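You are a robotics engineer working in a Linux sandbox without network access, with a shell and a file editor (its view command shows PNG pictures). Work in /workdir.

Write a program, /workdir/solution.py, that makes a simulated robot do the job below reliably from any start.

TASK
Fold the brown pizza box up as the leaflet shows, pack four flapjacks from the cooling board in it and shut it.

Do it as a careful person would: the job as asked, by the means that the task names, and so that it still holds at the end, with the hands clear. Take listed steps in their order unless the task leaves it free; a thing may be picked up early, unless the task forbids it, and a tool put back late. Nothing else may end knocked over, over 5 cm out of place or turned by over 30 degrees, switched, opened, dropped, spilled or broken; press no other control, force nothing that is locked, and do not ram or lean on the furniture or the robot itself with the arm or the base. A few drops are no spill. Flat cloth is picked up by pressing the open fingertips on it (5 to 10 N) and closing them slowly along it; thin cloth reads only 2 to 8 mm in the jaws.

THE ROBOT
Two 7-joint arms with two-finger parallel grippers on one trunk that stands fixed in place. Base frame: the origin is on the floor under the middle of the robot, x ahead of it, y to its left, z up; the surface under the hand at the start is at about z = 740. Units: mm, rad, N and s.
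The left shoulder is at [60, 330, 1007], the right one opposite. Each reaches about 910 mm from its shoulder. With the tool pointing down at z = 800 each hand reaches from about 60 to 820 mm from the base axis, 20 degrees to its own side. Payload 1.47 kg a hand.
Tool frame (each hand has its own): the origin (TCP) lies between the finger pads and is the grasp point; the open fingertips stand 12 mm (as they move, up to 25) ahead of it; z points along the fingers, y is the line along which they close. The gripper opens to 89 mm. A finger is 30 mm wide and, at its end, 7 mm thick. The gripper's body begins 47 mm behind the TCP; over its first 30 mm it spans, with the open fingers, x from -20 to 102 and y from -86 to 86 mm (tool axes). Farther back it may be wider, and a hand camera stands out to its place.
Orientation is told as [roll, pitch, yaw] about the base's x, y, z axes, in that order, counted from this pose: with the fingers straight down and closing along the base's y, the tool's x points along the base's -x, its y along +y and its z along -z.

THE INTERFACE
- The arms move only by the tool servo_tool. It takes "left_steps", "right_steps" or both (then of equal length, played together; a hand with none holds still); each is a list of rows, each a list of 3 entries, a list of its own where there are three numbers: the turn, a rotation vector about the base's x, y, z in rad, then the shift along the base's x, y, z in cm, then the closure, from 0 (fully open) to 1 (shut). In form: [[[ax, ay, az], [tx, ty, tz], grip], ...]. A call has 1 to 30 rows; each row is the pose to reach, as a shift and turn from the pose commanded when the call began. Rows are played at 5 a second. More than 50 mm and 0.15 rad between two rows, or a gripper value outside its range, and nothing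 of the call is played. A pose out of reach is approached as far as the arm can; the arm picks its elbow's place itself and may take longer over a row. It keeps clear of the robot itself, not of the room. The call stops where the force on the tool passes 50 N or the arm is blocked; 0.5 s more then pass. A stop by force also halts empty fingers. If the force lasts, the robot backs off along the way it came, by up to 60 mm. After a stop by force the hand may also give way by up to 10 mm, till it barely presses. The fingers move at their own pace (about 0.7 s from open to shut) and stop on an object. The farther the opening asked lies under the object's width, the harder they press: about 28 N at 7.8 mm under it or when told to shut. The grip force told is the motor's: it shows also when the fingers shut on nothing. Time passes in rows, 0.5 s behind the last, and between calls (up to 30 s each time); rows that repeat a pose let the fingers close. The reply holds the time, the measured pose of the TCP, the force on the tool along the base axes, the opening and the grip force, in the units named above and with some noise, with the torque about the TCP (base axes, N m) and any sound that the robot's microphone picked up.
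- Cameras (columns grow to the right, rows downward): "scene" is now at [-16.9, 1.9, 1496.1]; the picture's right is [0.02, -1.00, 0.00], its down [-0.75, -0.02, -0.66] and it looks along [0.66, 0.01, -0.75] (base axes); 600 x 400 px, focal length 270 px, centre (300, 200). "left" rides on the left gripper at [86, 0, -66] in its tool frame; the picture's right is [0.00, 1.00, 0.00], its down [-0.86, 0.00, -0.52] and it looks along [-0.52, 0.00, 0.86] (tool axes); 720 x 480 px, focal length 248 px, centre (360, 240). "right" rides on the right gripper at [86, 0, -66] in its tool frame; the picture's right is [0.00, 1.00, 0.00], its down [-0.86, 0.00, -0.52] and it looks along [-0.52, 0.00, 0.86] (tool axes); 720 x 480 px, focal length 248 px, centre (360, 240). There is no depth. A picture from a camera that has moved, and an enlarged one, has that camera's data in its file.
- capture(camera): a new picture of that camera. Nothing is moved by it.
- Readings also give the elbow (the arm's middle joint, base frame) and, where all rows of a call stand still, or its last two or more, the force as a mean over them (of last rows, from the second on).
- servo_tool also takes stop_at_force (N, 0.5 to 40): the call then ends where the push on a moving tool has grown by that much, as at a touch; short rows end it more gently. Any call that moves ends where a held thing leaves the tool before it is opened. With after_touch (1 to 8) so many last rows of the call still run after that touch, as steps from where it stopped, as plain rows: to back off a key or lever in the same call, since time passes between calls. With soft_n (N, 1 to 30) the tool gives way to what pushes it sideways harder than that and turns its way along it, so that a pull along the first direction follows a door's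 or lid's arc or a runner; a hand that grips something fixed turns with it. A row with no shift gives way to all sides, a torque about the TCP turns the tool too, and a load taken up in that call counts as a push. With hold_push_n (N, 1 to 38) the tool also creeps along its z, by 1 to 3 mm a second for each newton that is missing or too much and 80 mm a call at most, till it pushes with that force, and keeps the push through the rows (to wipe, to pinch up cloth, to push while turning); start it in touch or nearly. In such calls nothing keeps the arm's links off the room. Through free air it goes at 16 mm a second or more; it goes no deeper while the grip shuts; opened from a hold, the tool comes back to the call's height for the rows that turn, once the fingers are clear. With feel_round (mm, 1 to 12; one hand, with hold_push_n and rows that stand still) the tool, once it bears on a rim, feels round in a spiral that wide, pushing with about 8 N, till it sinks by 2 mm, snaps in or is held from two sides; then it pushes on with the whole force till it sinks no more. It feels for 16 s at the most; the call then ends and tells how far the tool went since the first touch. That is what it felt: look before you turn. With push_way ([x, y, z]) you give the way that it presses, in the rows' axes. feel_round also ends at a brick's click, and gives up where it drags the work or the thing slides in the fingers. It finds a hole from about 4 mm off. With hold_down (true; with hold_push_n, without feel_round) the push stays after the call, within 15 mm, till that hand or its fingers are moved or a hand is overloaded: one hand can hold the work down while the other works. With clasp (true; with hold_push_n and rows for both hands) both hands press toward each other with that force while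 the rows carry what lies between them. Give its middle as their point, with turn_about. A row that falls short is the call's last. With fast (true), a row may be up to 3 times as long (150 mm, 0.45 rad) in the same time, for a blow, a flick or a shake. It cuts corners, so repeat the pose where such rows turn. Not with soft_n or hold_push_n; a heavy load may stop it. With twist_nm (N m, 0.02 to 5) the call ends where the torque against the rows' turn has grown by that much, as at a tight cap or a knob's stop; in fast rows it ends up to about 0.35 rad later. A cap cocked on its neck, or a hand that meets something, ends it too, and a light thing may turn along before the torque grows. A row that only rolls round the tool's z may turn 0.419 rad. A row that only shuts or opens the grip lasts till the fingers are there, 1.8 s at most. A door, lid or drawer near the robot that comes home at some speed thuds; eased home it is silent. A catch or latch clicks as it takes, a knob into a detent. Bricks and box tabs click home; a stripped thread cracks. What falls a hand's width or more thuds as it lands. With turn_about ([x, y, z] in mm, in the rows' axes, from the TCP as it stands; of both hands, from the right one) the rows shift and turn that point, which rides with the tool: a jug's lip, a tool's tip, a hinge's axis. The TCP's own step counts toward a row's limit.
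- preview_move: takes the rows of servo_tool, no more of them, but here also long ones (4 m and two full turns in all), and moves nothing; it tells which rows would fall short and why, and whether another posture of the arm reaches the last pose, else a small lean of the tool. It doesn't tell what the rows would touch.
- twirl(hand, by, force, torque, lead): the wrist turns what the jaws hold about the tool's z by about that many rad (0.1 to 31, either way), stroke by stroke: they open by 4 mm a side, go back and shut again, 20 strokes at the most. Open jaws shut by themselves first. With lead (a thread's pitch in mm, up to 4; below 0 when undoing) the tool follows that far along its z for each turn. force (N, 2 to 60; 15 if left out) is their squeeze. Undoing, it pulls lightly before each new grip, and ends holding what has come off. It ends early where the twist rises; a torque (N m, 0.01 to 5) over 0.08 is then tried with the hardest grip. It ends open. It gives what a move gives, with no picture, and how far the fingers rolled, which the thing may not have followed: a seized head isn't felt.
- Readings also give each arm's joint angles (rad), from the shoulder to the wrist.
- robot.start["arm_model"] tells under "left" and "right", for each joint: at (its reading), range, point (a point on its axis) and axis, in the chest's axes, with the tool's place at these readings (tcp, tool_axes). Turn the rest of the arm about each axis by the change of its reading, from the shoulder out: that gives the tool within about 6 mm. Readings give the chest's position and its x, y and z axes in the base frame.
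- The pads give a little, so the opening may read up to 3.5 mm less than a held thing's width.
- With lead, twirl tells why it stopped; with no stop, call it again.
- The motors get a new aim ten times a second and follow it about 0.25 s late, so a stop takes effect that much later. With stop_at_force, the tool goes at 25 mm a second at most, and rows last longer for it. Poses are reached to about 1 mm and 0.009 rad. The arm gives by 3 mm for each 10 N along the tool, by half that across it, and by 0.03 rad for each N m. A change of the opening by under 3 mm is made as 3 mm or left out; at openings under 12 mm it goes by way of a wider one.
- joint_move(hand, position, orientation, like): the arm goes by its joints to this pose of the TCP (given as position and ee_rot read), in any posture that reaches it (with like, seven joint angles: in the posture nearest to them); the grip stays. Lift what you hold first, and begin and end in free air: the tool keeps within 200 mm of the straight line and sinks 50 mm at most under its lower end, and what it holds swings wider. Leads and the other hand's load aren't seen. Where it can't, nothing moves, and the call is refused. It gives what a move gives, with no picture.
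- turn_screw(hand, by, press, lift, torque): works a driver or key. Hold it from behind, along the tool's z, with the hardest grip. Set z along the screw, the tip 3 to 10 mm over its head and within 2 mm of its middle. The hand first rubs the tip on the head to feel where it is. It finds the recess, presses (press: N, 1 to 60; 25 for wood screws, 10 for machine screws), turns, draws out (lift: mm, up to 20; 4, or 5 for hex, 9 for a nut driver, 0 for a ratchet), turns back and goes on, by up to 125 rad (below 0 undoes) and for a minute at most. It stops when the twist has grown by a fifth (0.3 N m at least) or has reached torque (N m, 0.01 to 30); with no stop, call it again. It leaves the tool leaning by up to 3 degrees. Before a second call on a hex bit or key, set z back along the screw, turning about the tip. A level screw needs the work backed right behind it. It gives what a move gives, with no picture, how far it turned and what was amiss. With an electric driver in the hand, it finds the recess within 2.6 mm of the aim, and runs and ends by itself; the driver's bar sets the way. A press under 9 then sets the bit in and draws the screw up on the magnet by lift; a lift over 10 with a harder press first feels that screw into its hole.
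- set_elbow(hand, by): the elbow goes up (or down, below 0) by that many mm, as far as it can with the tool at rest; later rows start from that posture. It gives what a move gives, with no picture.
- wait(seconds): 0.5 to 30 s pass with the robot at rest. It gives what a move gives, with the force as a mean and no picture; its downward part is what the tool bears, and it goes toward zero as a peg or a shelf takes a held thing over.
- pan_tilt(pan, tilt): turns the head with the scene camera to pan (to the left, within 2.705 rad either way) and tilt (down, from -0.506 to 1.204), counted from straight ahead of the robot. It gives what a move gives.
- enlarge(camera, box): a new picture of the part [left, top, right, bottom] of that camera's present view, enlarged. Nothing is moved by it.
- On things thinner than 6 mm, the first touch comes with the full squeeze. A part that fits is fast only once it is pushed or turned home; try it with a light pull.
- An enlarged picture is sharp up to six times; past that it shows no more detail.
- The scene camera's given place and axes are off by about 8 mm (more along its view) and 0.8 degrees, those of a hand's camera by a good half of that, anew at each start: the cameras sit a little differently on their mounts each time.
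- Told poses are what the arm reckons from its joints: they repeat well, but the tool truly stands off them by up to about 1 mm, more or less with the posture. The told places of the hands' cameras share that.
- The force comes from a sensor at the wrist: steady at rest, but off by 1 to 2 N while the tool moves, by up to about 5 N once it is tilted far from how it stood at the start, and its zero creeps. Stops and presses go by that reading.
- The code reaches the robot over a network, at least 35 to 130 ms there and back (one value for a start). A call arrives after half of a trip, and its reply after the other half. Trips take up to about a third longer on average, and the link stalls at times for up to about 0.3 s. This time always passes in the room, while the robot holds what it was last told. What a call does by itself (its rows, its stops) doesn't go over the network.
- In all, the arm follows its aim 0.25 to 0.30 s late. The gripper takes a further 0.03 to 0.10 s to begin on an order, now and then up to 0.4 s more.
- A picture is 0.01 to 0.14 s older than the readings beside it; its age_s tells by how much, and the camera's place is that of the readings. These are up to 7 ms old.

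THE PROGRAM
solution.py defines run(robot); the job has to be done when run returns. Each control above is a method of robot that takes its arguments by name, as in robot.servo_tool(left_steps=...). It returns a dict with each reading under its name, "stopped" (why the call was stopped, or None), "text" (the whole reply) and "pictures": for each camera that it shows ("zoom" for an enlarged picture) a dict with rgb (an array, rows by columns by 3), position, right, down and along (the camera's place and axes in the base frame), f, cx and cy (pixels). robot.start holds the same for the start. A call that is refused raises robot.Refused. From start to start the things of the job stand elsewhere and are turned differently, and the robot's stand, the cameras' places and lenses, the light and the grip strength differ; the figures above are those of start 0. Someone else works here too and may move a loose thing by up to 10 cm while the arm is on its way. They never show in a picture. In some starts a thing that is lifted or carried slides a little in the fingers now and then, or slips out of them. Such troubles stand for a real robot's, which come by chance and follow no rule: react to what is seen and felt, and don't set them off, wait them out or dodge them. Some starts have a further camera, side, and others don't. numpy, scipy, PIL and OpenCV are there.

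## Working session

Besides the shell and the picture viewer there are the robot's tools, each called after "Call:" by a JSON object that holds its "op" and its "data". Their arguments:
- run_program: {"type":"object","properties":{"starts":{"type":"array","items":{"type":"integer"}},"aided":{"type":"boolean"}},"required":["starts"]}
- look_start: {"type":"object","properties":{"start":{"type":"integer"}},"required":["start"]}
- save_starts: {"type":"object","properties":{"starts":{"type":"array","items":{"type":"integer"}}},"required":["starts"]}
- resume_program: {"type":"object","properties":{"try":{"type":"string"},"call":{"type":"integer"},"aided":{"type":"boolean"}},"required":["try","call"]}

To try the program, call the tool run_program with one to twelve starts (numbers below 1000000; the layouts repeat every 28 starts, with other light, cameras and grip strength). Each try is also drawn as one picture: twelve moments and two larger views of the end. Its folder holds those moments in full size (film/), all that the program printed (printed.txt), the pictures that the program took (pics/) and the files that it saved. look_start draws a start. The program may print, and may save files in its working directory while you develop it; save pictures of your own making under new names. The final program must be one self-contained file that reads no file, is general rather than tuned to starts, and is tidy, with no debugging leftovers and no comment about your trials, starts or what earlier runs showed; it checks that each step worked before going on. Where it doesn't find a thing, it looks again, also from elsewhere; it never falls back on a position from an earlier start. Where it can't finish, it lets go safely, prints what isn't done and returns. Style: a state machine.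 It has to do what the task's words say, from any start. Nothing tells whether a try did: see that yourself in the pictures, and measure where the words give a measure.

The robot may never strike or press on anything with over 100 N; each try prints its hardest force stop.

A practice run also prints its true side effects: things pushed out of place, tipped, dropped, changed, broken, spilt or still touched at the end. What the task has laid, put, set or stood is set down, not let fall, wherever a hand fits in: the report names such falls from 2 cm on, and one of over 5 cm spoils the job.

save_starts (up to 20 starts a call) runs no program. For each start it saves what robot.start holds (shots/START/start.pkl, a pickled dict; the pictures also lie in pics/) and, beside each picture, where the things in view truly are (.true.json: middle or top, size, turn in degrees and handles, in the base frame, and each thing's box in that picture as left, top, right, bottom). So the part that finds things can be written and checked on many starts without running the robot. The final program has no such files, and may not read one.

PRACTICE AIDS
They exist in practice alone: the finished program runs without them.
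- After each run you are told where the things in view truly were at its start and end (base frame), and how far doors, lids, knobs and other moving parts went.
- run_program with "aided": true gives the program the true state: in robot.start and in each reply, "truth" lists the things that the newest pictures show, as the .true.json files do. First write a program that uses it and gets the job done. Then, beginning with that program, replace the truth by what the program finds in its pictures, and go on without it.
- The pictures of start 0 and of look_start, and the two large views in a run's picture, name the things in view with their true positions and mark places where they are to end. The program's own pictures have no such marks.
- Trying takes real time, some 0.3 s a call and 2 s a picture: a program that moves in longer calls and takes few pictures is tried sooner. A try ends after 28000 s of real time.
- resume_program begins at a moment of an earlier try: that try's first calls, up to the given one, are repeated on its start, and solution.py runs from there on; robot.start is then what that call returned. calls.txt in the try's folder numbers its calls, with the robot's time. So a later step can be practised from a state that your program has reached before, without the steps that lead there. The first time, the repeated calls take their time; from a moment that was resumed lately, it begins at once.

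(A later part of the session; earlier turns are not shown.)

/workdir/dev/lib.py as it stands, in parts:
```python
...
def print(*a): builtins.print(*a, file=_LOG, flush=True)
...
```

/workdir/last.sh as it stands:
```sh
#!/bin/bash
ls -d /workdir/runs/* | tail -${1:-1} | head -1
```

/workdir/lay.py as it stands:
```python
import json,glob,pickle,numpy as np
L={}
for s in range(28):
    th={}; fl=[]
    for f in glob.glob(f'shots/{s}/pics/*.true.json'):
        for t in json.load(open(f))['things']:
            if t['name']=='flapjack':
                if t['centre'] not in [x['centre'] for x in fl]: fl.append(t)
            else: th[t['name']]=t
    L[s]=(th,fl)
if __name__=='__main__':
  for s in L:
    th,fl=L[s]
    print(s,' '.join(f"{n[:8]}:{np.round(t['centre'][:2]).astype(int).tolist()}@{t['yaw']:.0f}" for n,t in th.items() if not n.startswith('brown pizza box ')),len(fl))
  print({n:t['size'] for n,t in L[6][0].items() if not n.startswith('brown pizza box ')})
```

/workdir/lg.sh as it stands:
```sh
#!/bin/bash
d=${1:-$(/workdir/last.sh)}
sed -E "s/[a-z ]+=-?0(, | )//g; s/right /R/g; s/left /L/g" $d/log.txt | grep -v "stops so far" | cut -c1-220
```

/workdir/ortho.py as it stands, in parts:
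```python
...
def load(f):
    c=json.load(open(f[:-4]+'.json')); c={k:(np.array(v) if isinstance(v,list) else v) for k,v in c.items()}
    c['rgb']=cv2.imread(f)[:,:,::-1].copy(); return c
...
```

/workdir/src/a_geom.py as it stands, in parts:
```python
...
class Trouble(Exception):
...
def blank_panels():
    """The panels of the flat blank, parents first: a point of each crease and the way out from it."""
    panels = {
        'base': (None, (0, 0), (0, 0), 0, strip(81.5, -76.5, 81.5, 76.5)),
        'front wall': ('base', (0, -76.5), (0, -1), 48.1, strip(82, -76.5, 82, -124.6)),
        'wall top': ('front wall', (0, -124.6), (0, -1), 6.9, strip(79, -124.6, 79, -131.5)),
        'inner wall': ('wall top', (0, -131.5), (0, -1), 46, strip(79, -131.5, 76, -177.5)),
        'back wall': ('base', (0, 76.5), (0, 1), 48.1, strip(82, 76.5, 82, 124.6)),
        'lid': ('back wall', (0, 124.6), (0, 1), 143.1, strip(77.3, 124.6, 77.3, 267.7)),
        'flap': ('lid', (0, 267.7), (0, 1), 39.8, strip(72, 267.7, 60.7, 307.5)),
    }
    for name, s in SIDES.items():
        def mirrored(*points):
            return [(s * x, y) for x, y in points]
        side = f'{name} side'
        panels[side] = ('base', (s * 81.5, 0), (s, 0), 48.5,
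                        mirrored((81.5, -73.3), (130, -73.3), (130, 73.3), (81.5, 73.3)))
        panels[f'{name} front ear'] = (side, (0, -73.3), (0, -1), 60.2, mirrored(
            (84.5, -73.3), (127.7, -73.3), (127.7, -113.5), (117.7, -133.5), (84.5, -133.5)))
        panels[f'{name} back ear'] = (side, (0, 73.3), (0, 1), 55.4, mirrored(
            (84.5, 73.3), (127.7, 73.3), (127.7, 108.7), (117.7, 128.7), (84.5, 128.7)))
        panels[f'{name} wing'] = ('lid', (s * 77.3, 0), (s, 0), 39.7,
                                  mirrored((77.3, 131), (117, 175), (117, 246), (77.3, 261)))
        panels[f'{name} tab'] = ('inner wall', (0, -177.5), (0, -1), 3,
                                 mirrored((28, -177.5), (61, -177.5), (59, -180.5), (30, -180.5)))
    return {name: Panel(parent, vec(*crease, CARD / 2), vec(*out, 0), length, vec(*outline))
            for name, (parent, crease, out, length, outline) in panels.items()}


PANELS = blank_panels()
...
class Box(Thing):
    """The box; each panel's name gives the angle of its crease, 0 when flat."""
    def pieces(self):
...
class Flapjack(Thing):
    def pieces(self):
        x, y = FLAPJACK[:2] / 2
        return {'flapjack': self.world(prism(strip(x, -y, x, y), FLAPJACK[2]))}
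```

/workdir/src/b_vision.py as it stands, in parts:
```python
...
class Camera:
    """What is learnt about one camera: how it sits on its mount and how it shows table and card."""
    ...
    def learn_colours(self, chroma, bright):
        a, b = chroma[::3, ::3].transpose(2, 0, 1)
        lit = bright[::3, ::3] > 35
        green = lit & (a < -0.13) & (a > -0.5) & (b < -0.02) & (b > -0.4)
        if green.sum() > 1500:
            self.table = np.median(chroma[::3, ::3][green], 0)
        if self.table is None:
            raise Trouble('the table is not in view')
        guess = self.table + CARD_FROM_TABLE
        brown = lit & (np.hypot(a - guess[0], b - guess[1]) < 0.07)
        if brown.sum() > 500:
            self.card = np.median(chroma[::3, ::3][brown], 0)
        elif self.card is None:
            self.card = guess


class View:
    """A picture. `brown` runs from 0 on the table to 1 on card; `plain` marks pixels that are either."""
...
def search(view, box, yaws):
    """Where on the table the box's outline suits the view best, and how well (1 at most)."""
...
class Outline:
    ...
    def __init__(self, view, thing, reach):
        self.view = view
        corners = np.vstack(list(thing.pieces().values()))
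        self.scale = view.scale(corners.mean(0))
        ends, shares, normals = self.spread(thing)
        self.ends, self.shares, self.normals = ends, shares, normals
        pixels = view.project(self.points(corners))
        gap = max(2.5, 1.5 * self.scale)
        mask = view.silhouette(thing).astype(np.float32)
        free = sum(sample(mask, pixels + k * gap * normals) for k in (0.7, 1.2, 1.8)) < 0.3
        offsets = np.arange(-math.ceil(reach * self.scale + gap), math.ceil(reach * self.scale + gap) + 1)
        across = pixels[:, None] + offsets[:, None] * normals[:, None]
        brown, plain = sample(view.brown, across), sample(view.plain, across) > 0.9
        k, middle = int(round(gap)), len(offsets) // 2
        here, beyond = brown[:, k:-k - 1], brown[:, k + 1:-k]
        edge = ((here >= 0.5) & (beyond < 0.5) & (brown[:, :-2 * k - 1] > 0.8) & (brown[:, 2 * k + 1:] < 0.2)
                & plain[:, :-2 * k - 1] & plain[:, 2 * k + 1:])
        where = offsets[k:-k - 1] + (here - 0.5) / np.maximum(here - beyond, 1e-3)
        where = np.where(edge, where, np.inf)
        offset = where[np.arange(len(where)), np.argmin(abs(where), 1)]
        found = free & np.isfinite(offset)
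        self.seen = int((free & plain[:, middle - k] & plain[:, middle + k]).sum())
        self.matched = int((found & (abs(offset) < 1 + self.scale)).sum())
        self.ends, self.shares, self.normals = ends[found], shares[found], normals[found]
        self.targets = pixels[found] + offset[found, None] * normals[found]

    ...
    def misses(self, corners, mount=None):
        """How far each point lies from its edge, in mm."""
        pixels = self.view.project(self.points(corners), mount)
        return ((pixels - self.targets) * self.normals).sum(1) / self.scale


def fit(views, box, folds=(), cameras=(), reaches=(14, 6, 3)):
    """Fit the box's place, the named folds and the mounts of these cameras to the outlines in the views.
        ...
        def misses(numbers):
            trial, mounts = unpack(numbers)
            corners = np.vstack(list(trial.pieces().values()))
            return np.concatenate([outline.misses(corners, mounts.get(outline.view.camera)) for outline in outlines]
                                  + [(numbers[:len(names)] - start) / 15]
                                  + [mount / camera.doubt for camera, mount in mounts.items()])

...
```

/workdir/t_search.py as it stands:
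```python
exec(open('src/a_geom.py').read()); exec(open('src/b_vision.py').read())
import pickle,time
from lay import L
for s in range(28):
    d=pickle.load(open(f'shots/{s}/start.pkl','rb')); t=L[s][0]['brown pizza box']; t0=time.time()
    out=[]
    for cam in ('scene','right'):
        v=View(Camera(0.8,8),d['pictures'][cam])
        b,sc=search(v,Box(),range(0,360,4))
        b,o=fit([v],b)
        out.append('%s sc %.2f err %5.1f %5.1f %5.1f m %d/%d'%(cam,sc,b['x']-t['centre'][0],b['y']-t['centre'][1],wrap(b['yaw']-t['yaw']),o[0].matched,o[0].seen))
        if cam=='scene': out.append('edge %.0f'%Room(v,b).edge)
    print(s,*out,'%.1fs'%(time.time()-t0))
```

```bash
cd /workdir; python3 - <<'E'
s=open('src/b_vision.py').read()
s=s.replace("""green = lit & (a < -0.13) & (a > -0.5) & (b < -0.02) & (b > -0.4)
        if green.sum() > 1500:""","""green = lit & (a < 0) & (b < 0) & (a + b < -0.22) & (b > -0.45)
        if green.mean() > 0.025:""")
open('src/b_vision.py','w').write(s)
E
python3 t_search.py
```

```text
0 scene sc 0.84 err   0.4 -20.3   0.6 m 196/286 edge 358 right sc 0.91 err  -4.6   4.5   0.4 m 227/332 0.9s
1 scene sc 0.75 err  -2.2   3.8  -0.8 m 117/222 edge 460 right sc 0.82 err -11.4  -1.8  -0.0 m 149/291 0.9s
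2 scene sc 0.88 err   1.7  13.4  -0.7 m 236/312 edge 362 right sc 0.88 err   3.5  -5.1  -0.1 m 261/334 0.9s
3 scene sc 0.85 err  25.0   4.9   0.5 m 166/327 edge 430 right sc 0.87 err   1.2  -6.5   0.4 m 253/296 0.9s
4 scene sc 0.84 err  20.9  -2.6   0.0 m 168/293 edge 374 right sc 0.94 err  -6.0   4.3   0.5 m 159/357 0.9s
5 scene sc 0.84 err  -8.1   1.6  -1.5 m 197/247 edge 458 right sc 0.91 err   5.0  -2.4  -1.1 m 279/323 0.9s
6 scene sc 0.82 err -13.8  11.5  -0.2 m 150/284 edge 352 right sc 0.95 err   3.1   4.6  -0.2 m 208/335 0.9s
7 scene sc 0.88 err  -7.7  -1.9  -1.2 m 197/288 edge 302 right sc 0.88 err  -1.3  -2.8  -1.0 m 123/346 0.9s
8 scene sc 0.84 err -21.2   1.5   0.2 m 184/314 edge 290 right sc 0.93 err -11.4  -4.9   0.5 m 303/360 0.9s
9 scene sc 0.84 err -10.3  -2.6  -1.0 m 226/277 edge 398 right sc 0.92 err  -7.0   8.2  -0.4 m 187/341 0.9s
10 scene sc 0.91 err  21.8   7.9  -0.2 m 239/337 edge 376 right sc 0.90 err  -2.3   3.8  -0.5 m 219/320 0.9s
11 scene sc 0.86 err  21.3  -0.5   0.2 m 141/320 edge 338 right sc 0.91 err  -6.5   2.8   0.4 m 180/340 0.9s
12 scene sc 0.76 err  -2.7 -11.5  -0.7 m 157/243 edge 308 right sc 0.87 err  -0.1  -7.1   0.5 m 205/359 0.9s
13 scene sc 0.85 err   7.3  -6.0   0.3 m 232/289 edge 416 right sc 0.85 err   0.8  -1.5  -0.0 m 241/352 0.9s
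14 scene sc 0.81 err   8.0  -0.8   0.5 m 234/258 edge 316 right sc 0.84 err  -3.7   2.7   0.0 m 228/314 0.9s
15 scene sc 0.93 err  -7.0  -8.6   0.2 m 266/337 edge 304 right sc 0.93 err  -1.5  -0.5   0.5 m 234/350 0.9s
16 scene sc 0.90 err  10.3   2.7   1.0 m 226/314 edge 470 right sc 0.84 err  -2.7   1.8  -0.4 m 156/318 0.9s
17 scene sc 0.88 err   4.2  -9.5  -0.2 m 301/321 edge 466 right sc 0.92 err  -7.0  -5.8  -0.3 m 315/341 0.9s
18 scene sc 0.93 err  11.2  12.5  -0.8 m 268/350 edge 464 right sc 0.95 err   5.4  -0.4   0.2 m 125/351 0.9s
19 scene sc 0.82 err   0.6   2.8  -0.6 m 223/249 edge 412 right sc 0.93 err   2.8  10.7   0.4 m 171/328 0.9s
20 scene sc 0.70 err  11.9  -6.3   0.3 m 184/250 edge 422 right sc 0.90 err   6.3  -3.2   0.1 m 275/318 0.9s
21 scene sc 0.78 err   8.3   6.0  -0.1 m 164/218 edge 416 right sc 0.85 err   4.3   4.3   0.3 m 151/314 0.9s
22 scene sc 0.85 err  34.9  -8.5   2.6 m 141/295 edge 382 right sc 0.90 err  -0.4  -2.1   0.6 m 284/341 0.9s
23 scene sc 0.87 err  10.2  -2.5   1.3 m 240/293 edge 370 right sc 0.88 err  -2.1  -4.1   1.0 m 136/338 0.9s
24 scene sc 0.88 err   8.1 -21.4   0.8 m 243/292 edge 418 right sc 0.88 err   8.7   8.6  -0.5 m 210/295 0.9s
25 scene sc 0.86 err -13.5   1.7  -0.0 m 235/300 edge 350 right sc 0.93 err  -6.8   1.9  -0.5 m 263/353 0.9s
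26 scene sc 0.84 err -28.8   6.7  -0.5 m 228/278 edge 286 right sc 0.91 err  -1.7   1.7  -0.2 m 151/331 0.9s
27 scene sc 0.92 err  -5.6   5.0  -0.1 m 337/359 edge 308 right sc 0.91 err  -0.0  -4.9  -0.0 m 143/351 0.9s
```

```bash
cd /workdir; cat > /tmp/c.py <<'E'
exec(open('src/a_geom.py').read()); exec(open('src/b_vision.py').read())
import pickle,collections
from lay import L
names=[(n,i) for n,p in PANELS.items() for z in (0,1) for i in range(len(p.outline))]
acc=collections.defaultdict(list)
for s in range(28):
    d=pickle.load(open(f'shots/{s}/start.pkl','rb')); t=L[s][0]['brown pizza box']
    c=Camera(0.6,5); v=View(c,d['pictures']['right'])
    b,sc=search(v,Box(),range(0,360,4))
    b,o=fit([v],b,cameras=[c]); o=o[0]
    m=o.misses(np.vstack(list(b.pieces().values())))
    print(s,'m %d/%d'%(o.matched,o.seen),'rms %.2f'%np.sqrt((m**2).mean()),'mean %.2f'%m.mean(),'scale %.2f'%o.scale,np.round(c.mount,1),'f',v.f)
    for e,x in zip(o.ends,m):
        a,bb=names[e[0]],names[e[1]]; acc[(a[0],)+tuple(sorted((a[1],bb[1])))].append(x)
for k in sorted(acc): print(k,len(acc[k]),'%.2f %.2f'%(np.mean(acc[k]),np.std(acc[k])))
E
PYTHONPATH=. python3 /tmp/c.py
```

```text
Traceback (most recent call last):
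  File "/tmp/c.py", line 1, in <module>
    exec(open('src/a_geom.py').read()); exec(open('src/b_vision.py').read())
    ~~~~^^^^^^^^^^^^^^^^^^^^^^^^^^^^^^
  File "<string>", line 11, in <module>
ModuleNotFoundError: No module named 'cv2'
```

```bash
cd /workdir; echo $PYTHONPATH; cp /tmp/c.py t_c.py; python3 t_c.py
```

```text
0 m 302/329 rms 0.62 mean -0.11 scale 0.61 [ 0.  -0.1 -0.1 -0.  -0.9  6.7] f 247.7
1 m 240/323 rms 0.76 mean -0.17 scale 0.56 [ 0.1  0.2  0.1  0.   1.  -6.3] f 247.7
2 m 264/330 rms 0.47 mean -0.08 scale 0.77 [-0.7 -0.4 -0.1  0.   0.5 -1. ] f 247.7
3 m 257/298 rms 0.48 mean -0.10 scale 0.65 [-0.3 -0.1 -0.1  0.   1.1 -3. ] f 247.7
4 m 325/353 rms 0.65 mean -0.12 scale 0.59 [ 0.1  0.7  0.1  0.1 -0.7 10.8] f 247.7
5 m 285/322 rms 0.97 mean -0.22 scale 0.52 [-0.   0.4  0.1  0.1 -1.   2.5] f 247.7
6 m 310/336 rms 0.49 mean -0.08 scale 0.68 [-0.6 -0.1 -0.1  0.  -0.9  1.5] f 247.7
7 m 296/347 rms 0.69 mean -0.15 scale 0.59 [-0.1 -0.  -0.  -0.  -0.8 11.2] f 247.7
8 m 310/356 rms 0.81 mean -0.19 scale 0.52 [ 0.2 -0.  -0.   0.  -1.1  3.3] f 247.7
9 m 308/338 rms 0.58 mean -0.12 scale 0.67 [ 0.2 -0.  -0.   0.  -0.9  8.1] f 247.7
10 m 282/332 rms 0.43 mean -0.08 scale 0.66 [-0.2  0.4  0.1  0.1  1.1 -3.3] f 247.7
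11 m 305/337 rms 0.47 mean -0.09 scale 0.73 [ 0.2  0.4  0.1  0.  -1.1  5.2] f 247.7
12 m 260/356 rms 0.72 mean -0.16 scale 0.56 [ 0.1 -0.3 -0.1  0.  -1.   4.2] f 247.7
13 m 260/353 rms 0.78 mean -0.18 scale 0.53 [-0.5 -0.4 -0.1  0.   1.1 -6.8] f 247.7
14 m 294/316 rms 0.45 mean -0.07 scale 0.65 [ 0.1  0.5  0.1  0.1  1.  -2.6] f 247.7
15 m 323/350 rms 0.71 mean -0.14 scale 0.54 [ 0.2 -0.5 -0.1 -0.  -1.   6.4] f 247.7
16 m 272/329 rms 0.54 mean -0.10 scale 0.67 [ 0.4 -0.3 -0.1  0.   1.  -6.3] f 247.7
17 m 314/341 rms 0.77 mean -0.15 scale 0.55 [ 0.1 -0.5 -0.1 -0.1 -0.3  0.5] f 247.7
18 m 100/352 rms 0.71 mean -0.17 scale 0.56 [ 0.2  0.   0.   0.2 -1.1  4.4] f 247.7
19 m 300/327 rms 0.84 mean -0.18 scale 0.54 [-0.2  0.3  0.1  0.1 -1.1  5.7] f 247.7
20 m 279/321 rms 0.71 mean -0.19 scale 0.58 [-0.2  0.1  0.1  0.   0.9 -1.8] f 247.7
21 m 258/319 rms 0.61 mean -0.13 scale 0.61 [-0.  -0.3 -0.1  0.   1.  -6.4] f 247.7
22 m 286/329 rms 0.45 mean -0.07 scale 0.66 [-0.1 -0.4 -0.1  0.   0.4 -0.6] f 247.7
23 m 269/324 rms 0.44 mean -0.09 scale 0.74 [-0.5  0.1  0.   0.  -1.1  4.5] f 247.7
24 m 250/293 rms 0.51 mean -0.09 scale 0.58 [-0.4  1.   0.1  0.2  1.  -5.4] f 247.7
25 m 324/353 rms 0.85 mean -0.19 scale 0.52 [-0.1  0.3  0.1  0.  -1.1  3.9] f 247.7
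26 m 299/325 rms 0.61 mean -0.10 scale 0.66 [ 0.   0.1  0.1 -0.  -0.8 10.4] f 247.7
27 m 326/354 rms 0.62 mean -0.16 scale 0.61 [-0.2  0.1  0.1  0.  -0.8  9.4] f 247.7
('far back ear', 1, 2) 210 -0.15 0.16
('far back ear', 2, 3) 134 -0.13 0.13
('far back ear', 3, 4) 169 -0.48 0.20
('far front ear', 1, 2) 263 -0.14 0.16
('far front ear', 2, 3) 130 0.09 0.18
('far front ear', 3, 4) 215 0.16 0.18
('far side', 1, 2) 983 0.22 0.15
('far tab', 2, 3) 186 -0.04 0.16
('far wing', 0, 1) 131 -3.12 1.34
('far wing', 1, 2) 430 -0.25 0.15
('far wing', 2, 3) 257 0.13 0.26
('flap', 0, 3) 239 -0.23 0.25
('flap', 1, 2) 168 -0.22 0.38
('flap', 2, 3) 665 0.10 0.17
('inner wall', 0, 3) 285 -0.11 0.20
('inner wall', 1, 2) 252 -0.06 0.19
('inner wall', 2, 3) 606 -0.37 0.64
('lid', 0, 3) 32 -0.62 0.62
('lid', 1, 2) 11 -1.38 0.61
('lid', 2, 3) 28 -0.82 0.46
('near back ear', 1, 2) 186 -0.40 0.28
('near back ear', 2, 3) 109 -0.13 0.22
('near back ear', 3, 4) 162 -0.38 0.34
('near front ear', 0, 4) 1 -1.92 0.00
('near front ear', 1, 2) 258 -0.18 0.19
('near front ear', 2, 3) 121 0.01 0.26
('near front ear', 3, 4) 201 0.00 0.17
('near side', 1, 2) 906 0.21 0.19
('near tab', 2, 3) 178 0.08 0.12
('near wing', 0, 1) 76 -3.17 1.32
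('near wing', 1, 2) 285 -0.24 0.23
('near wing', 2, 3) 145 -0.01 0.39
```

```bash
cd /workdir; python3 - <<'E'
s=open('src/a_geom.py').read()
s=s.replace("mirrored((77.3, 131), (117, 175), (117, 246), (77.3, 261)))","mirrored((77.3, 130.5), (101, 150), (117, 175), (117, 246), (77.3, 261)))")
open('src/a_geom.py','w').write(s)
E
python3 t_c.py | grep -E "wing|^18|^1 |^12"; python3 ortho.py 2>&1 | head -5; cat ortho.py
```

```text
1 m 241/320 rms 0.65 mean -0.15 scale 0.56 [ 0.1  0.2  0.1 -0.   1.  -6.5] f 247.7
12 m 268/353 rms 0.91 mean -0.26 scale 0.56 [ 0.2 -0.3 -0.1  0.  -1.   4.3] f 247.7
18 m 96/350 rms 1.08 mean -0.31 scale 0.56 [ 0.2  0.   0.   0.2 -1.1  4.3] f 247.7
('far wing', 0, 1) 118 -3.60 0.56
('far wing', 1, 2) 184 -1.47 0.55
('far wing', 2, 3) 430 -0.21 0.16
('far wing', 3, 4) 256 0.13 0.26
('near wing', 0, 1) 69 -3.80 0.81
('near wing', 1, 2) 153 -1.99 0.91
('near wing', 2, 3) 286 -0.20 0.22
('near wing', 3, 4) 144 -0.09 0.38
import json,sys,numpy as np,cv2
exec(open('dev/lib.py').read())
def load(f):
    c=json.load(open(f[:-4]+'.json')); c={k:(np.array(v) if isinstance(v,list) else v) for k,v in c.items()}
    c['rgb']=cv2.imread(f)[:,:,::-1].copy(); return c
def ortho(c,centre,yaw,xr,yr,s,z):
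    xs=np.arange(xr[0],xr[1],1/s); ys=np.arange(yr[0],yr[1],1/s)
    Y,X=np.meshgrid(ys,xs)
    R=rz(yaw); P=np.stack([X,Y,0*X],-1)@R.T+V(centre[0],centre[1],z)
    u=proj(c,P).astype(np.float32)-0.5
    return cv2.remap(c['rgb'],u[...,0],u[...,1],cv2.INTER_CUBIC)
if __name__=='__main__':
    s=3
    im=ortho(load('runs/005_start0/pics/004_right.png'),(598.7,-243),6.3,(-150,150),(-200,330),s,743)
    for f in ('006','007','008','009'):
        z=ortho(load(f'runs/005_start0/pics/{f}_zoom.png'),(598.7,-243),6.3,(-150,150),(-200,330),s,743)
        m=cv2.erode((z.sum(2)>0).astype(np.uint8),np.ones((7,7)))>0; im[m]=z[m]
    im=np.ascontiguousarray(im)
    for y in range(-200,330,20):
        cv2.line(im,((y+200)*s,0),((y+200)*s,15),(255,255,255),1); cv2.putText(im,str(y),((y+200)*s-10,28),0,0.35,(255,255,0))
    for x in range(-140,150,20):
        cv2.line(im,(0,(x+150)*s),(15,(x+150)*s),(255,255,255),1); cv2.putText(im,str(x),(18,(x+150)*s+4),0,0.35,(255,255,0))
    cv2.imwrite('pics/o.png',im[:,:,::-1])
```

View /workdir/shots/18/pics/000_right.png

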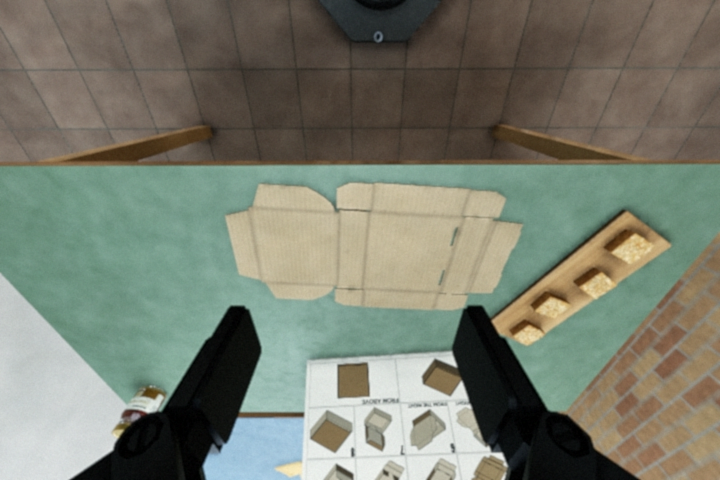

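```bash
cd /workdir; python3 ortho.py; python3 - <<'E'
import cv2,numpy as np
im=cv2.imread('pics/o.png').astype(float)+4; s=3
a=np.log(im[...,2]/im[...,1])
for y in range(126,190,4):
    col=a[:,(y+200)*s]; m=np.where(col>-0.1)[0]
    print(y, round(m.min()/s-150,1), round(m.max()/s-150,1))
E
```

```text
126 -126.0 121.7
130 -124.0 119.3
134 -82.3 77.3
138 -143.0 87.3
142 -143.0 93.0
146 -102.0 96.7
150 -105.3 100.3
154 -108.3 103.0
158 -143.0 127.0
162 -143.0 135.7
166 -115.7 142.0
170 -117.7 149.7
174 -119.7 148.7
178 -143.0 149.7
182 -143.0 147.7
186 -122.3 149.7
```

```bash
cd /workdir; python3 - <<'E'
s=open('src/a_geom.py').read()
s=s.replace("""Panel""","Panel")
s=s.replace("""('lid', (s * 77.3, 0), (s, 0), 39.7,
                                  mirrored((77.3, 130.5), (101, 150), (117, 175), (117, 246), (77.3, 261)))""","""('lid', (s * 77.3, 0), (s, 0), 39.7, mirrored(
            (77.3, 128.5), (93, 137), (106, 151), (117, 175), (117, 246), (77.3, 261)))""")
open('src/a_geom.py','w').write(s)
s=open('src/b_vision.py').read()
s=s.replace("gap = max(2.5, 1.5 * self.scale)","gap = max(3.0, 1.5 * self.scale)")
s=s.replace("(brown[:, :-2 * k - 1] > 0.8) & (brown[:, 2 * k + 1:] < 0.2)","(brown[:, :-2 * k - 1] > 0.7) & (brown[:, 2 * k + 1:] < 0.3)")
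open('src/b_vision.py','w').write(s)
E
python3 t_c.py | grep -E "wing|^18|^1 |^12|^13|^2 "
```

```text
1 m 254/318 rms 0.57 mean -0.13 scale 0.57 [ 0.1  0.4  0.1 -0.   1.  -5.9] f 247.7
2 m 280/307 rms 0.35 mean -0.01 scale 0.77 [-0.7 -0.3 -0.1 -0.   0.5 -0.9] f 247.7
12 m 280/345 rms 0.49 mean -0.10 scale 0.56 [ 0.1 -0.3 -0.1 -0.  -1.1  4. ] f 247.7
13 m 280/348 rms 0.49 mean -0.09 scale 0.54 [-0.5 -0.3 -0.1 -0.1  0.9 -6.9] f 247.7
18 m 338/338 rms 0.36 mean -0.01 scale 0.56 [ 0.1  0.   0.  -0.  -1.1  4.2] f 247.7
('far wing', 1, 2) 112 0.15 0.35
('far wing', 2, 3) 163 0.05 0.36
('far wing', 3, 4) 445 -0.27 0.14
('far wing', 4, 5) 263 0.13 0.26
('near wing', 0, 1) 1 -1.35 0.00
('near wing', 1, 2) 103 0.13 0.51
('near wing', 2, 3) 134 0.01 0.52
('near wing', 3, 4) 296 -0.27 0.20
('near wing', 4, 5) 153 0.04 0.41
```

```bash
cd /workdir; cat runs/*/log.txt | grep -v "^ *{" | grep -E "stopped|\(left\)|off |reach|click|sound|thud|heard|itself" | sed -E 's/[-0-9.]+/N/g' | cut -c1-260 | sort | uniq -c | sort -rn | head -40; ls runs/059_start6; head -5 runs/059_start6/calls.txt; ls runs/059_start6/pics | head; cat runs/059_start6/pics/$(ls runs/059_start6/pics | grep json | head -1) | head -c 600
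```

```text
     17   stopped: row N (right hand): the force on the tool changed by as muc
     15   (left) stopped in row N (left hand): the held thing left the tool; the commanded pose is now the measured one
     12   stopped: row N (right hand): the force on the tool changed by as mu
      5 off [N N N]
      5 off [ N N N]
      5   stopped: stopped in row N (left hand): the force on the tool passed its limit at N N (the readings are from after the stop); the commanded pose is now the measured one
      5   stopped: row N (left hand): the force on the tool changed by as much
      4 off [ N  N N]
      4   stopped: stopped in row N (right hand): the force on the tool passed its limit at N N (the readings are from after the stop); the commanded pose is now the measured one
      4   stopped: row N (left hand): the held thing left the tool; the comman
      3 off [N N  N]
      2 stopped in row N (right hand): the force on the tool passed its limit at N N (the readings are from after the stop); the commanded pose is now the measured one
      2 off t=N tip [ N N  N] w N F [N  N N] other [ N N  N]
      2 off [N  N  N]
      2   stopped: stopped in row N (left hand): the arm was blocked; the commanded pose is now the measured one
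      2   stopped: row N (right hand): the held thing left the tool; the comma
      2   stopped: row N (right hand): the arm was blocked (arm near the robot
      2   off right [ N N  N] [ N N  N] right hand out of reach, approached as far as the arm can: row N (row N: the arm is stretched; short by N mm and N rad)
      2   off right [ N N  N] [ N N  N] 
      2    right hand out of reach, approached as far as the arm can: row N (row N: the arm is stretched; short by N mm and N rad)
      2    left hand out of reach, approached as far as the arm can: row N (row N: the arm is stretched; short by N mm and N rad)
      1 stops so far: N, the hardest at N N | stopped in row N (left hand): the force on the tool passed its limit at N N (the readings are from after the stop); the commanded pose is now the measured one
      1 stopped in row N (left hand): the force on the tool passed its limit at N N (the readings are from after the stop); the commanded pose is now the measured one
      1 right hand out of reach, approached as far as the arm can: row N (row N: the arm would meet the other arm; short by N mm and N rad) | stopped in row N (right hand): the force on the tool passed its limit at N N (the readings are from after the stop); the comma
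      1 off t=N tip [N   N   N] w N F [N N  N ] other [ N  N N]
      1 off t=N tip [N   N    N] w N F [N N  N ] other [ N  N N]
      1 off t=N tip [N    N    N] w N F [N N N] other [ N  N N]
      1 off t=N tip [ N N  N] w N F [N N N] other [ N  N  N]
      1 off t=N tip [  N N  N] w N F [N N  N] other [ N N N]
      1 off t=N tip [  N N  N] w N F [N N   N] other [ N N N]
      1 off t=N tip [  N N  N] w N F [N  N  N] other [ N N N]
      1 off t=N tip [  N N  N] w N F [N   N N] other [ N N N]
      1 off t=N tip [  N N    N] w N F [N  N N] other [ N N  N]
      1 off t=N tip [   N N  N] w N F [N N  N] other [ N N  N]
      1 off t=N tip [   N N  N] w N F [ N N N] other [ N  N N]
      1 off t=N tip [   N N   N] w N F [ N N N] other [ N N  N]
      1 off [ N N  N]
      1 off [ N N  N ]
      1 off [  N N N ]
      1 off [  N N  N]
calls.txt
film
film.png
log.txt
pics
printed.txt
solution.py
1 0.1 s capture
2 6.8 s joint_move
3 12.1 s joint_move
4 14.2 s servo_tool
5 16.0 s servo_tool
139_zoom.json
139_zoom.png
140_scene.json
140_scene.png
142_zoom.json
142_zoom.png
147_zoom.json
147_zoom.png
150_zoom.json
150_zoom.png
{"position": [-18.6, -7.9, 1493.1], "right": [-0.0939, -0.9956, 0.0], "down": [-0.7667, 0.0723, -0.6379], "along": [0.6351, -0.0599, -0.7701], "f": 920.1, "cx": 226.0, "cy": 158.4, "age_s": 0.103}
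```

```bash
cd /workdir; ./lg.sh runs/041_start6 | head -150; cat dev/e15.py dev/e16.py dev/e17.py dev/e18.py
```

```text
sync R[ -5.5  -1.1 -14.3]
     inner wall=110, wall top=70, front wall=90, Rfront ear=90, Lfront ear=90, Rback ear=81, Lback ear=80,Rside=88, Lside=88 | [523.0, -133.0, 742.0] -167.0 0
     inner wall=110, wall top=70, front wall=90, Rfront ear=90, Lfront ear=90, Rside=88, Lside=88, Rback ear=81, Lback ear=80,| [523.0, -134.0, 742.0] -167.0 0
8 t=179 tip [ 66.1 -73.8  55.2] w 0.0 F [1.1 0.8 7. ] other [-0.3 -0.3  2. ]

     inner wall=110, wall top=70, front wall=90, Rfront ear=90, Lfront ear=90, Rside=88, Lside=88, Rback ear=81, Lback ear=80,| [523.0, -134.0, 742.0] -167.0 0
16 t=181 tip [ 66.2 -73.7  54.2] w 0.0 F [ 4.1  2.6 16. ] other [-1.5 -0.2  1.1]

     inner wall=109, wall top=71, front wall=90, Rfront ear=90, Lfront ear=90, Rside=88, Lside=88, Rback ear=81, Lback ear=80,| [523.0, -134.0, 742.0] -167.0 0
24 t=183 tip [ 66.  -73.7  53.9] w 0.0 F [ 6.2  3.7 23.2] other [-1.9 -0.5  0.4]

     inner wall=108, wall top=72, front wall=90, Rfront ear=90, Lfront ear=90, Rside=88, Lside=88, Rback ear=81, Lback ear=80,| [523.0, -133.0, 742.0] -167.0 0
32 t=185 tip [ 65.9 -72.9  53.7] w 0.0 F [ 8.5  4.4 31.1] other [-2.7 -0.5  0.5]

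     inner wall=106, wall top=74, front wall=90, Rfront ear=90, Lfront ear=90, Rside=88, Lside=88, Rback ear=81, Lback ear=80,| [523.0, -133.0, 742.0] -167.0 0
   heard: click, click
loose t=186 tip [ 65.3 -73.5  52.6] w 0.0 F [ 7.5  3.8 30.7] other [ 0.2  0.1 -0.1]
heard: click, click
     wall top=86, inner wall=93, front wall=89, Rfront ear=90, Lfront ear=90, Rside=89, Lside=89, Rback ear=81, Lback ear=80, back wall=-1 | [524.0, -133.0, 742.0] -167.0 0
open t=188 tip [ 65.9 -73.9  52.5] w 0.0 F [ 6.5  3.5 30. ] other [0.4 0.  0. ]

     wall top=87, inner wall=92, front wall=89, Rfront ear=90, Lfront ear=90, Rside=89, Lside=89, Rback ear=81, Lback ear=80, back wall=-1 | [524.0, -133.0, 742.0] -167.0 0
sync R[  0.2   0.  -13.4]
     wall top=87, inner wall=92, front wall=89, Rfront ear=90, Lfront ear=90, Rside=89, Lside=89, Rback ear=81, Lback ear=80,| [524.0, -133.0, 742.0] -167.0 0
     wall top=87, inner wall=92, front wall=89, Rfront ear=90, Lfront ear=90, Rside=89, Lside=89, Rback ear=81, Lback ear=80,| [524.0, -133.0, 742.0] -167.0 0
def run(robot):
    b = begin(robot)
    Rl = b.RB @ tool(-90, -90, 20)
    press(b, 'left', 0, 152, Rl, 50, 30); peek(b, 'right')
    flatten(b, (-77.3, 222), 180, 90, ('left lid wing', 'lid', 'back wall')); look(b)
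    flatten(b, (77.3, 222), 0, 90, ('right lid wing', 'lid', 'back wall')); look(b)
    release(b, 'left', 60); look(b)
    b.go(right=[(b.B(0, 330, 160), b.RB @ tool(180), 0)])
    press(b, 'left', 20, 170, b.RB @ tool(-90, -90, 25), 0, 37, bias=(0, 4)); peek(b, 'right')
    K = ('lid flap', 'lid', 'back wall')
    crack(b, (-25, 267.7), 90, 180, 39.8, K); look(b)
    flatten(b, (0, 267.7), 90, 180, K); look(b)
    release(b, 'left', 60); look(b)
def run(robot):
    b = begin(robot)
    b.go(left=[(b.B(0, 100, 150), b.RB @ tool(-90, -90, 25), 1), (b.B(0, -20, 150),)])
    press(b, 'left', -30, -20, b.RB @ tool(-90, -90, 25), 0, 20); look(b)
    b.go(right=[(b.B(60, 280, 150), b.RB @ tool(-130))], w=0.14)
    raise_lid(b)
    release(b, 'left', 70); look(b)
    B, RB = b.B, b.RB
    R = RB @ tool(180, 0, 45)
    b.go(left=[(tip(B(90, -73, 100), R), R, gw(40)), (tip(B(48, -73, 30), R),)], w=0.14); b.go(left=[(None, None, 1)] * 4); sh(b, 'pinch', 'left'); look(b)
    B, RB = b.B, b.RB
    def g(a, phi, lam, r=125, n=8):
        R1 = RB @ tool(180, 90, lam); P = lidpt(a, phi, r, n); return tip(B(0, *P), R1), R1, 1
    b.go(right=[(B(0, 300, 200), RB @ tool(180, 90, 30), 1), g(35, 0, 60, 200, 20), g(20, 0, 65, 170, 20), g(22, 0, 65, 125, 15)], w=0.14); look(b)
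    for A in ((35, 50, 70), (80, 90)):
        b.go(right=[g(a, 0, 55) for a in A] + [(None,)], v=20); sh(b, A[-1], 'right'); print(b.extra()); look(b)
    for A in ((15, 30), (45, 55)):
        b.go(right=[g(90, a, 55 - a / 2) for a in A] + [(None,)], v=20); sh(b, A[-1], 'right'); print(b.extra()); look(b)
    b.go(left=[(None, None, gw(40))] * 3 + [(tip(B(130, -90, 110), R),)]); look(b)
    for a in (65, 72, 78, 84, 90, 93):
        b.go(right=[g(90, a, 55 - a / 2, n=4)] + [(None,)] * 2, v=10); sh(b, a, 'right'); print(b.extra()); look(b)
    b.go(right=[(None,)] * 25)
    b.go(right=[g(90, 80, 10)] + [(None,)] * 2, v=5); look(b)
    b.go(right=[g(90, 50, 20), (b.B(100, 200, 300),)], v=20); look(b)
def run(robot):
    b = begin(robot)
    g = close_lid(b, 22)
    for a in (60, 70, 80, 90):
        b.go(right=[g(90, a, 55 - a / 2, n=4)] + [(None,)] * 2, v=10); sh(b, a, 'right'); print(b.extra()); look(b)
        if b.last['stopped']: return
    for n in (3, 6, 10, 16, 24):
        b.go(right=[(None,)] * 8, hold_push_n=n, hold_down=True, push_way=[0, 0, -1]); sh(b, n, 'right'); print(b.extra()); look(b)
    for k in range(3):
        release(b, 'right', 10); sh(b, 'off', 'right'); print(b.extra()); look(b)
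def run(robot):
    b = begin(robot)
    Rl = b.RB @ tool(-90, -90, 20)
    press(b, 'left', 0, 152, Rl, 50, 30); peek(b, 'right')
    flatten(b, (-77.3, 222), 180, 90, ('left lid wing', 'lid', 'back wall'), 180)
    flatten(b, (77.3, 222), 0, 90, ('right lid wing', 'lid', 'back wall'), 180)
    release(b, 'left', 60); look(b)
    b.go(right=[(b.B(0, 330, 160), b.RB @ tool(180), 0)])
    press(b, 'left', 20, 170, b.RB @ tool(-90, -90, 25), 0, 37, bias=(0, 4)); peek(b, 'right')
    K = ('lid flap', 'lid', 'back wall')
    crack(b, (-25, 267.7), 90, 180, 39.8, K)
    flatten(b, (0, 267.7), 90, 180, K, 125, w=45)
    release(b, 'left', 60); look(b)
    shift_box2(b)
    b.go(left=[(b.B(0, -20, 150), b.RB @ tool(-90, -90, 25), 1)], w=0.14)
    press(b, 'left', -30, -20, b.RB @ tool(-90, -90, 25), 0, 20); look(b)
    b.go(right=[(b.B(60, 280, 150), b.RB @ tool(-130))], w=0.14)
    raise_lid(b)
    release(b, 'left', 70); look(b)
    b.go(right=[(b.B(60, 300, 250), b.RB @ tool(180), 0)], w=0.14)
    b.go(left=[(V(640, 135, 1000), tool(-90), 0)])
    T = sorted(jacks(b), key=lambda t: t['centre'][0]); print(T)
    for t, (x, y) in zip(T, ((31, 30), (-31, 30), (31, -26))):
        pack(b, t, x, y); look(b)
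def shift_box2(b):
    b.go(left=[(b.B(0, 0, 150), b.RB @ tool(180))], w=0.14)
    shift_box(b, (520, -80), 180)
```

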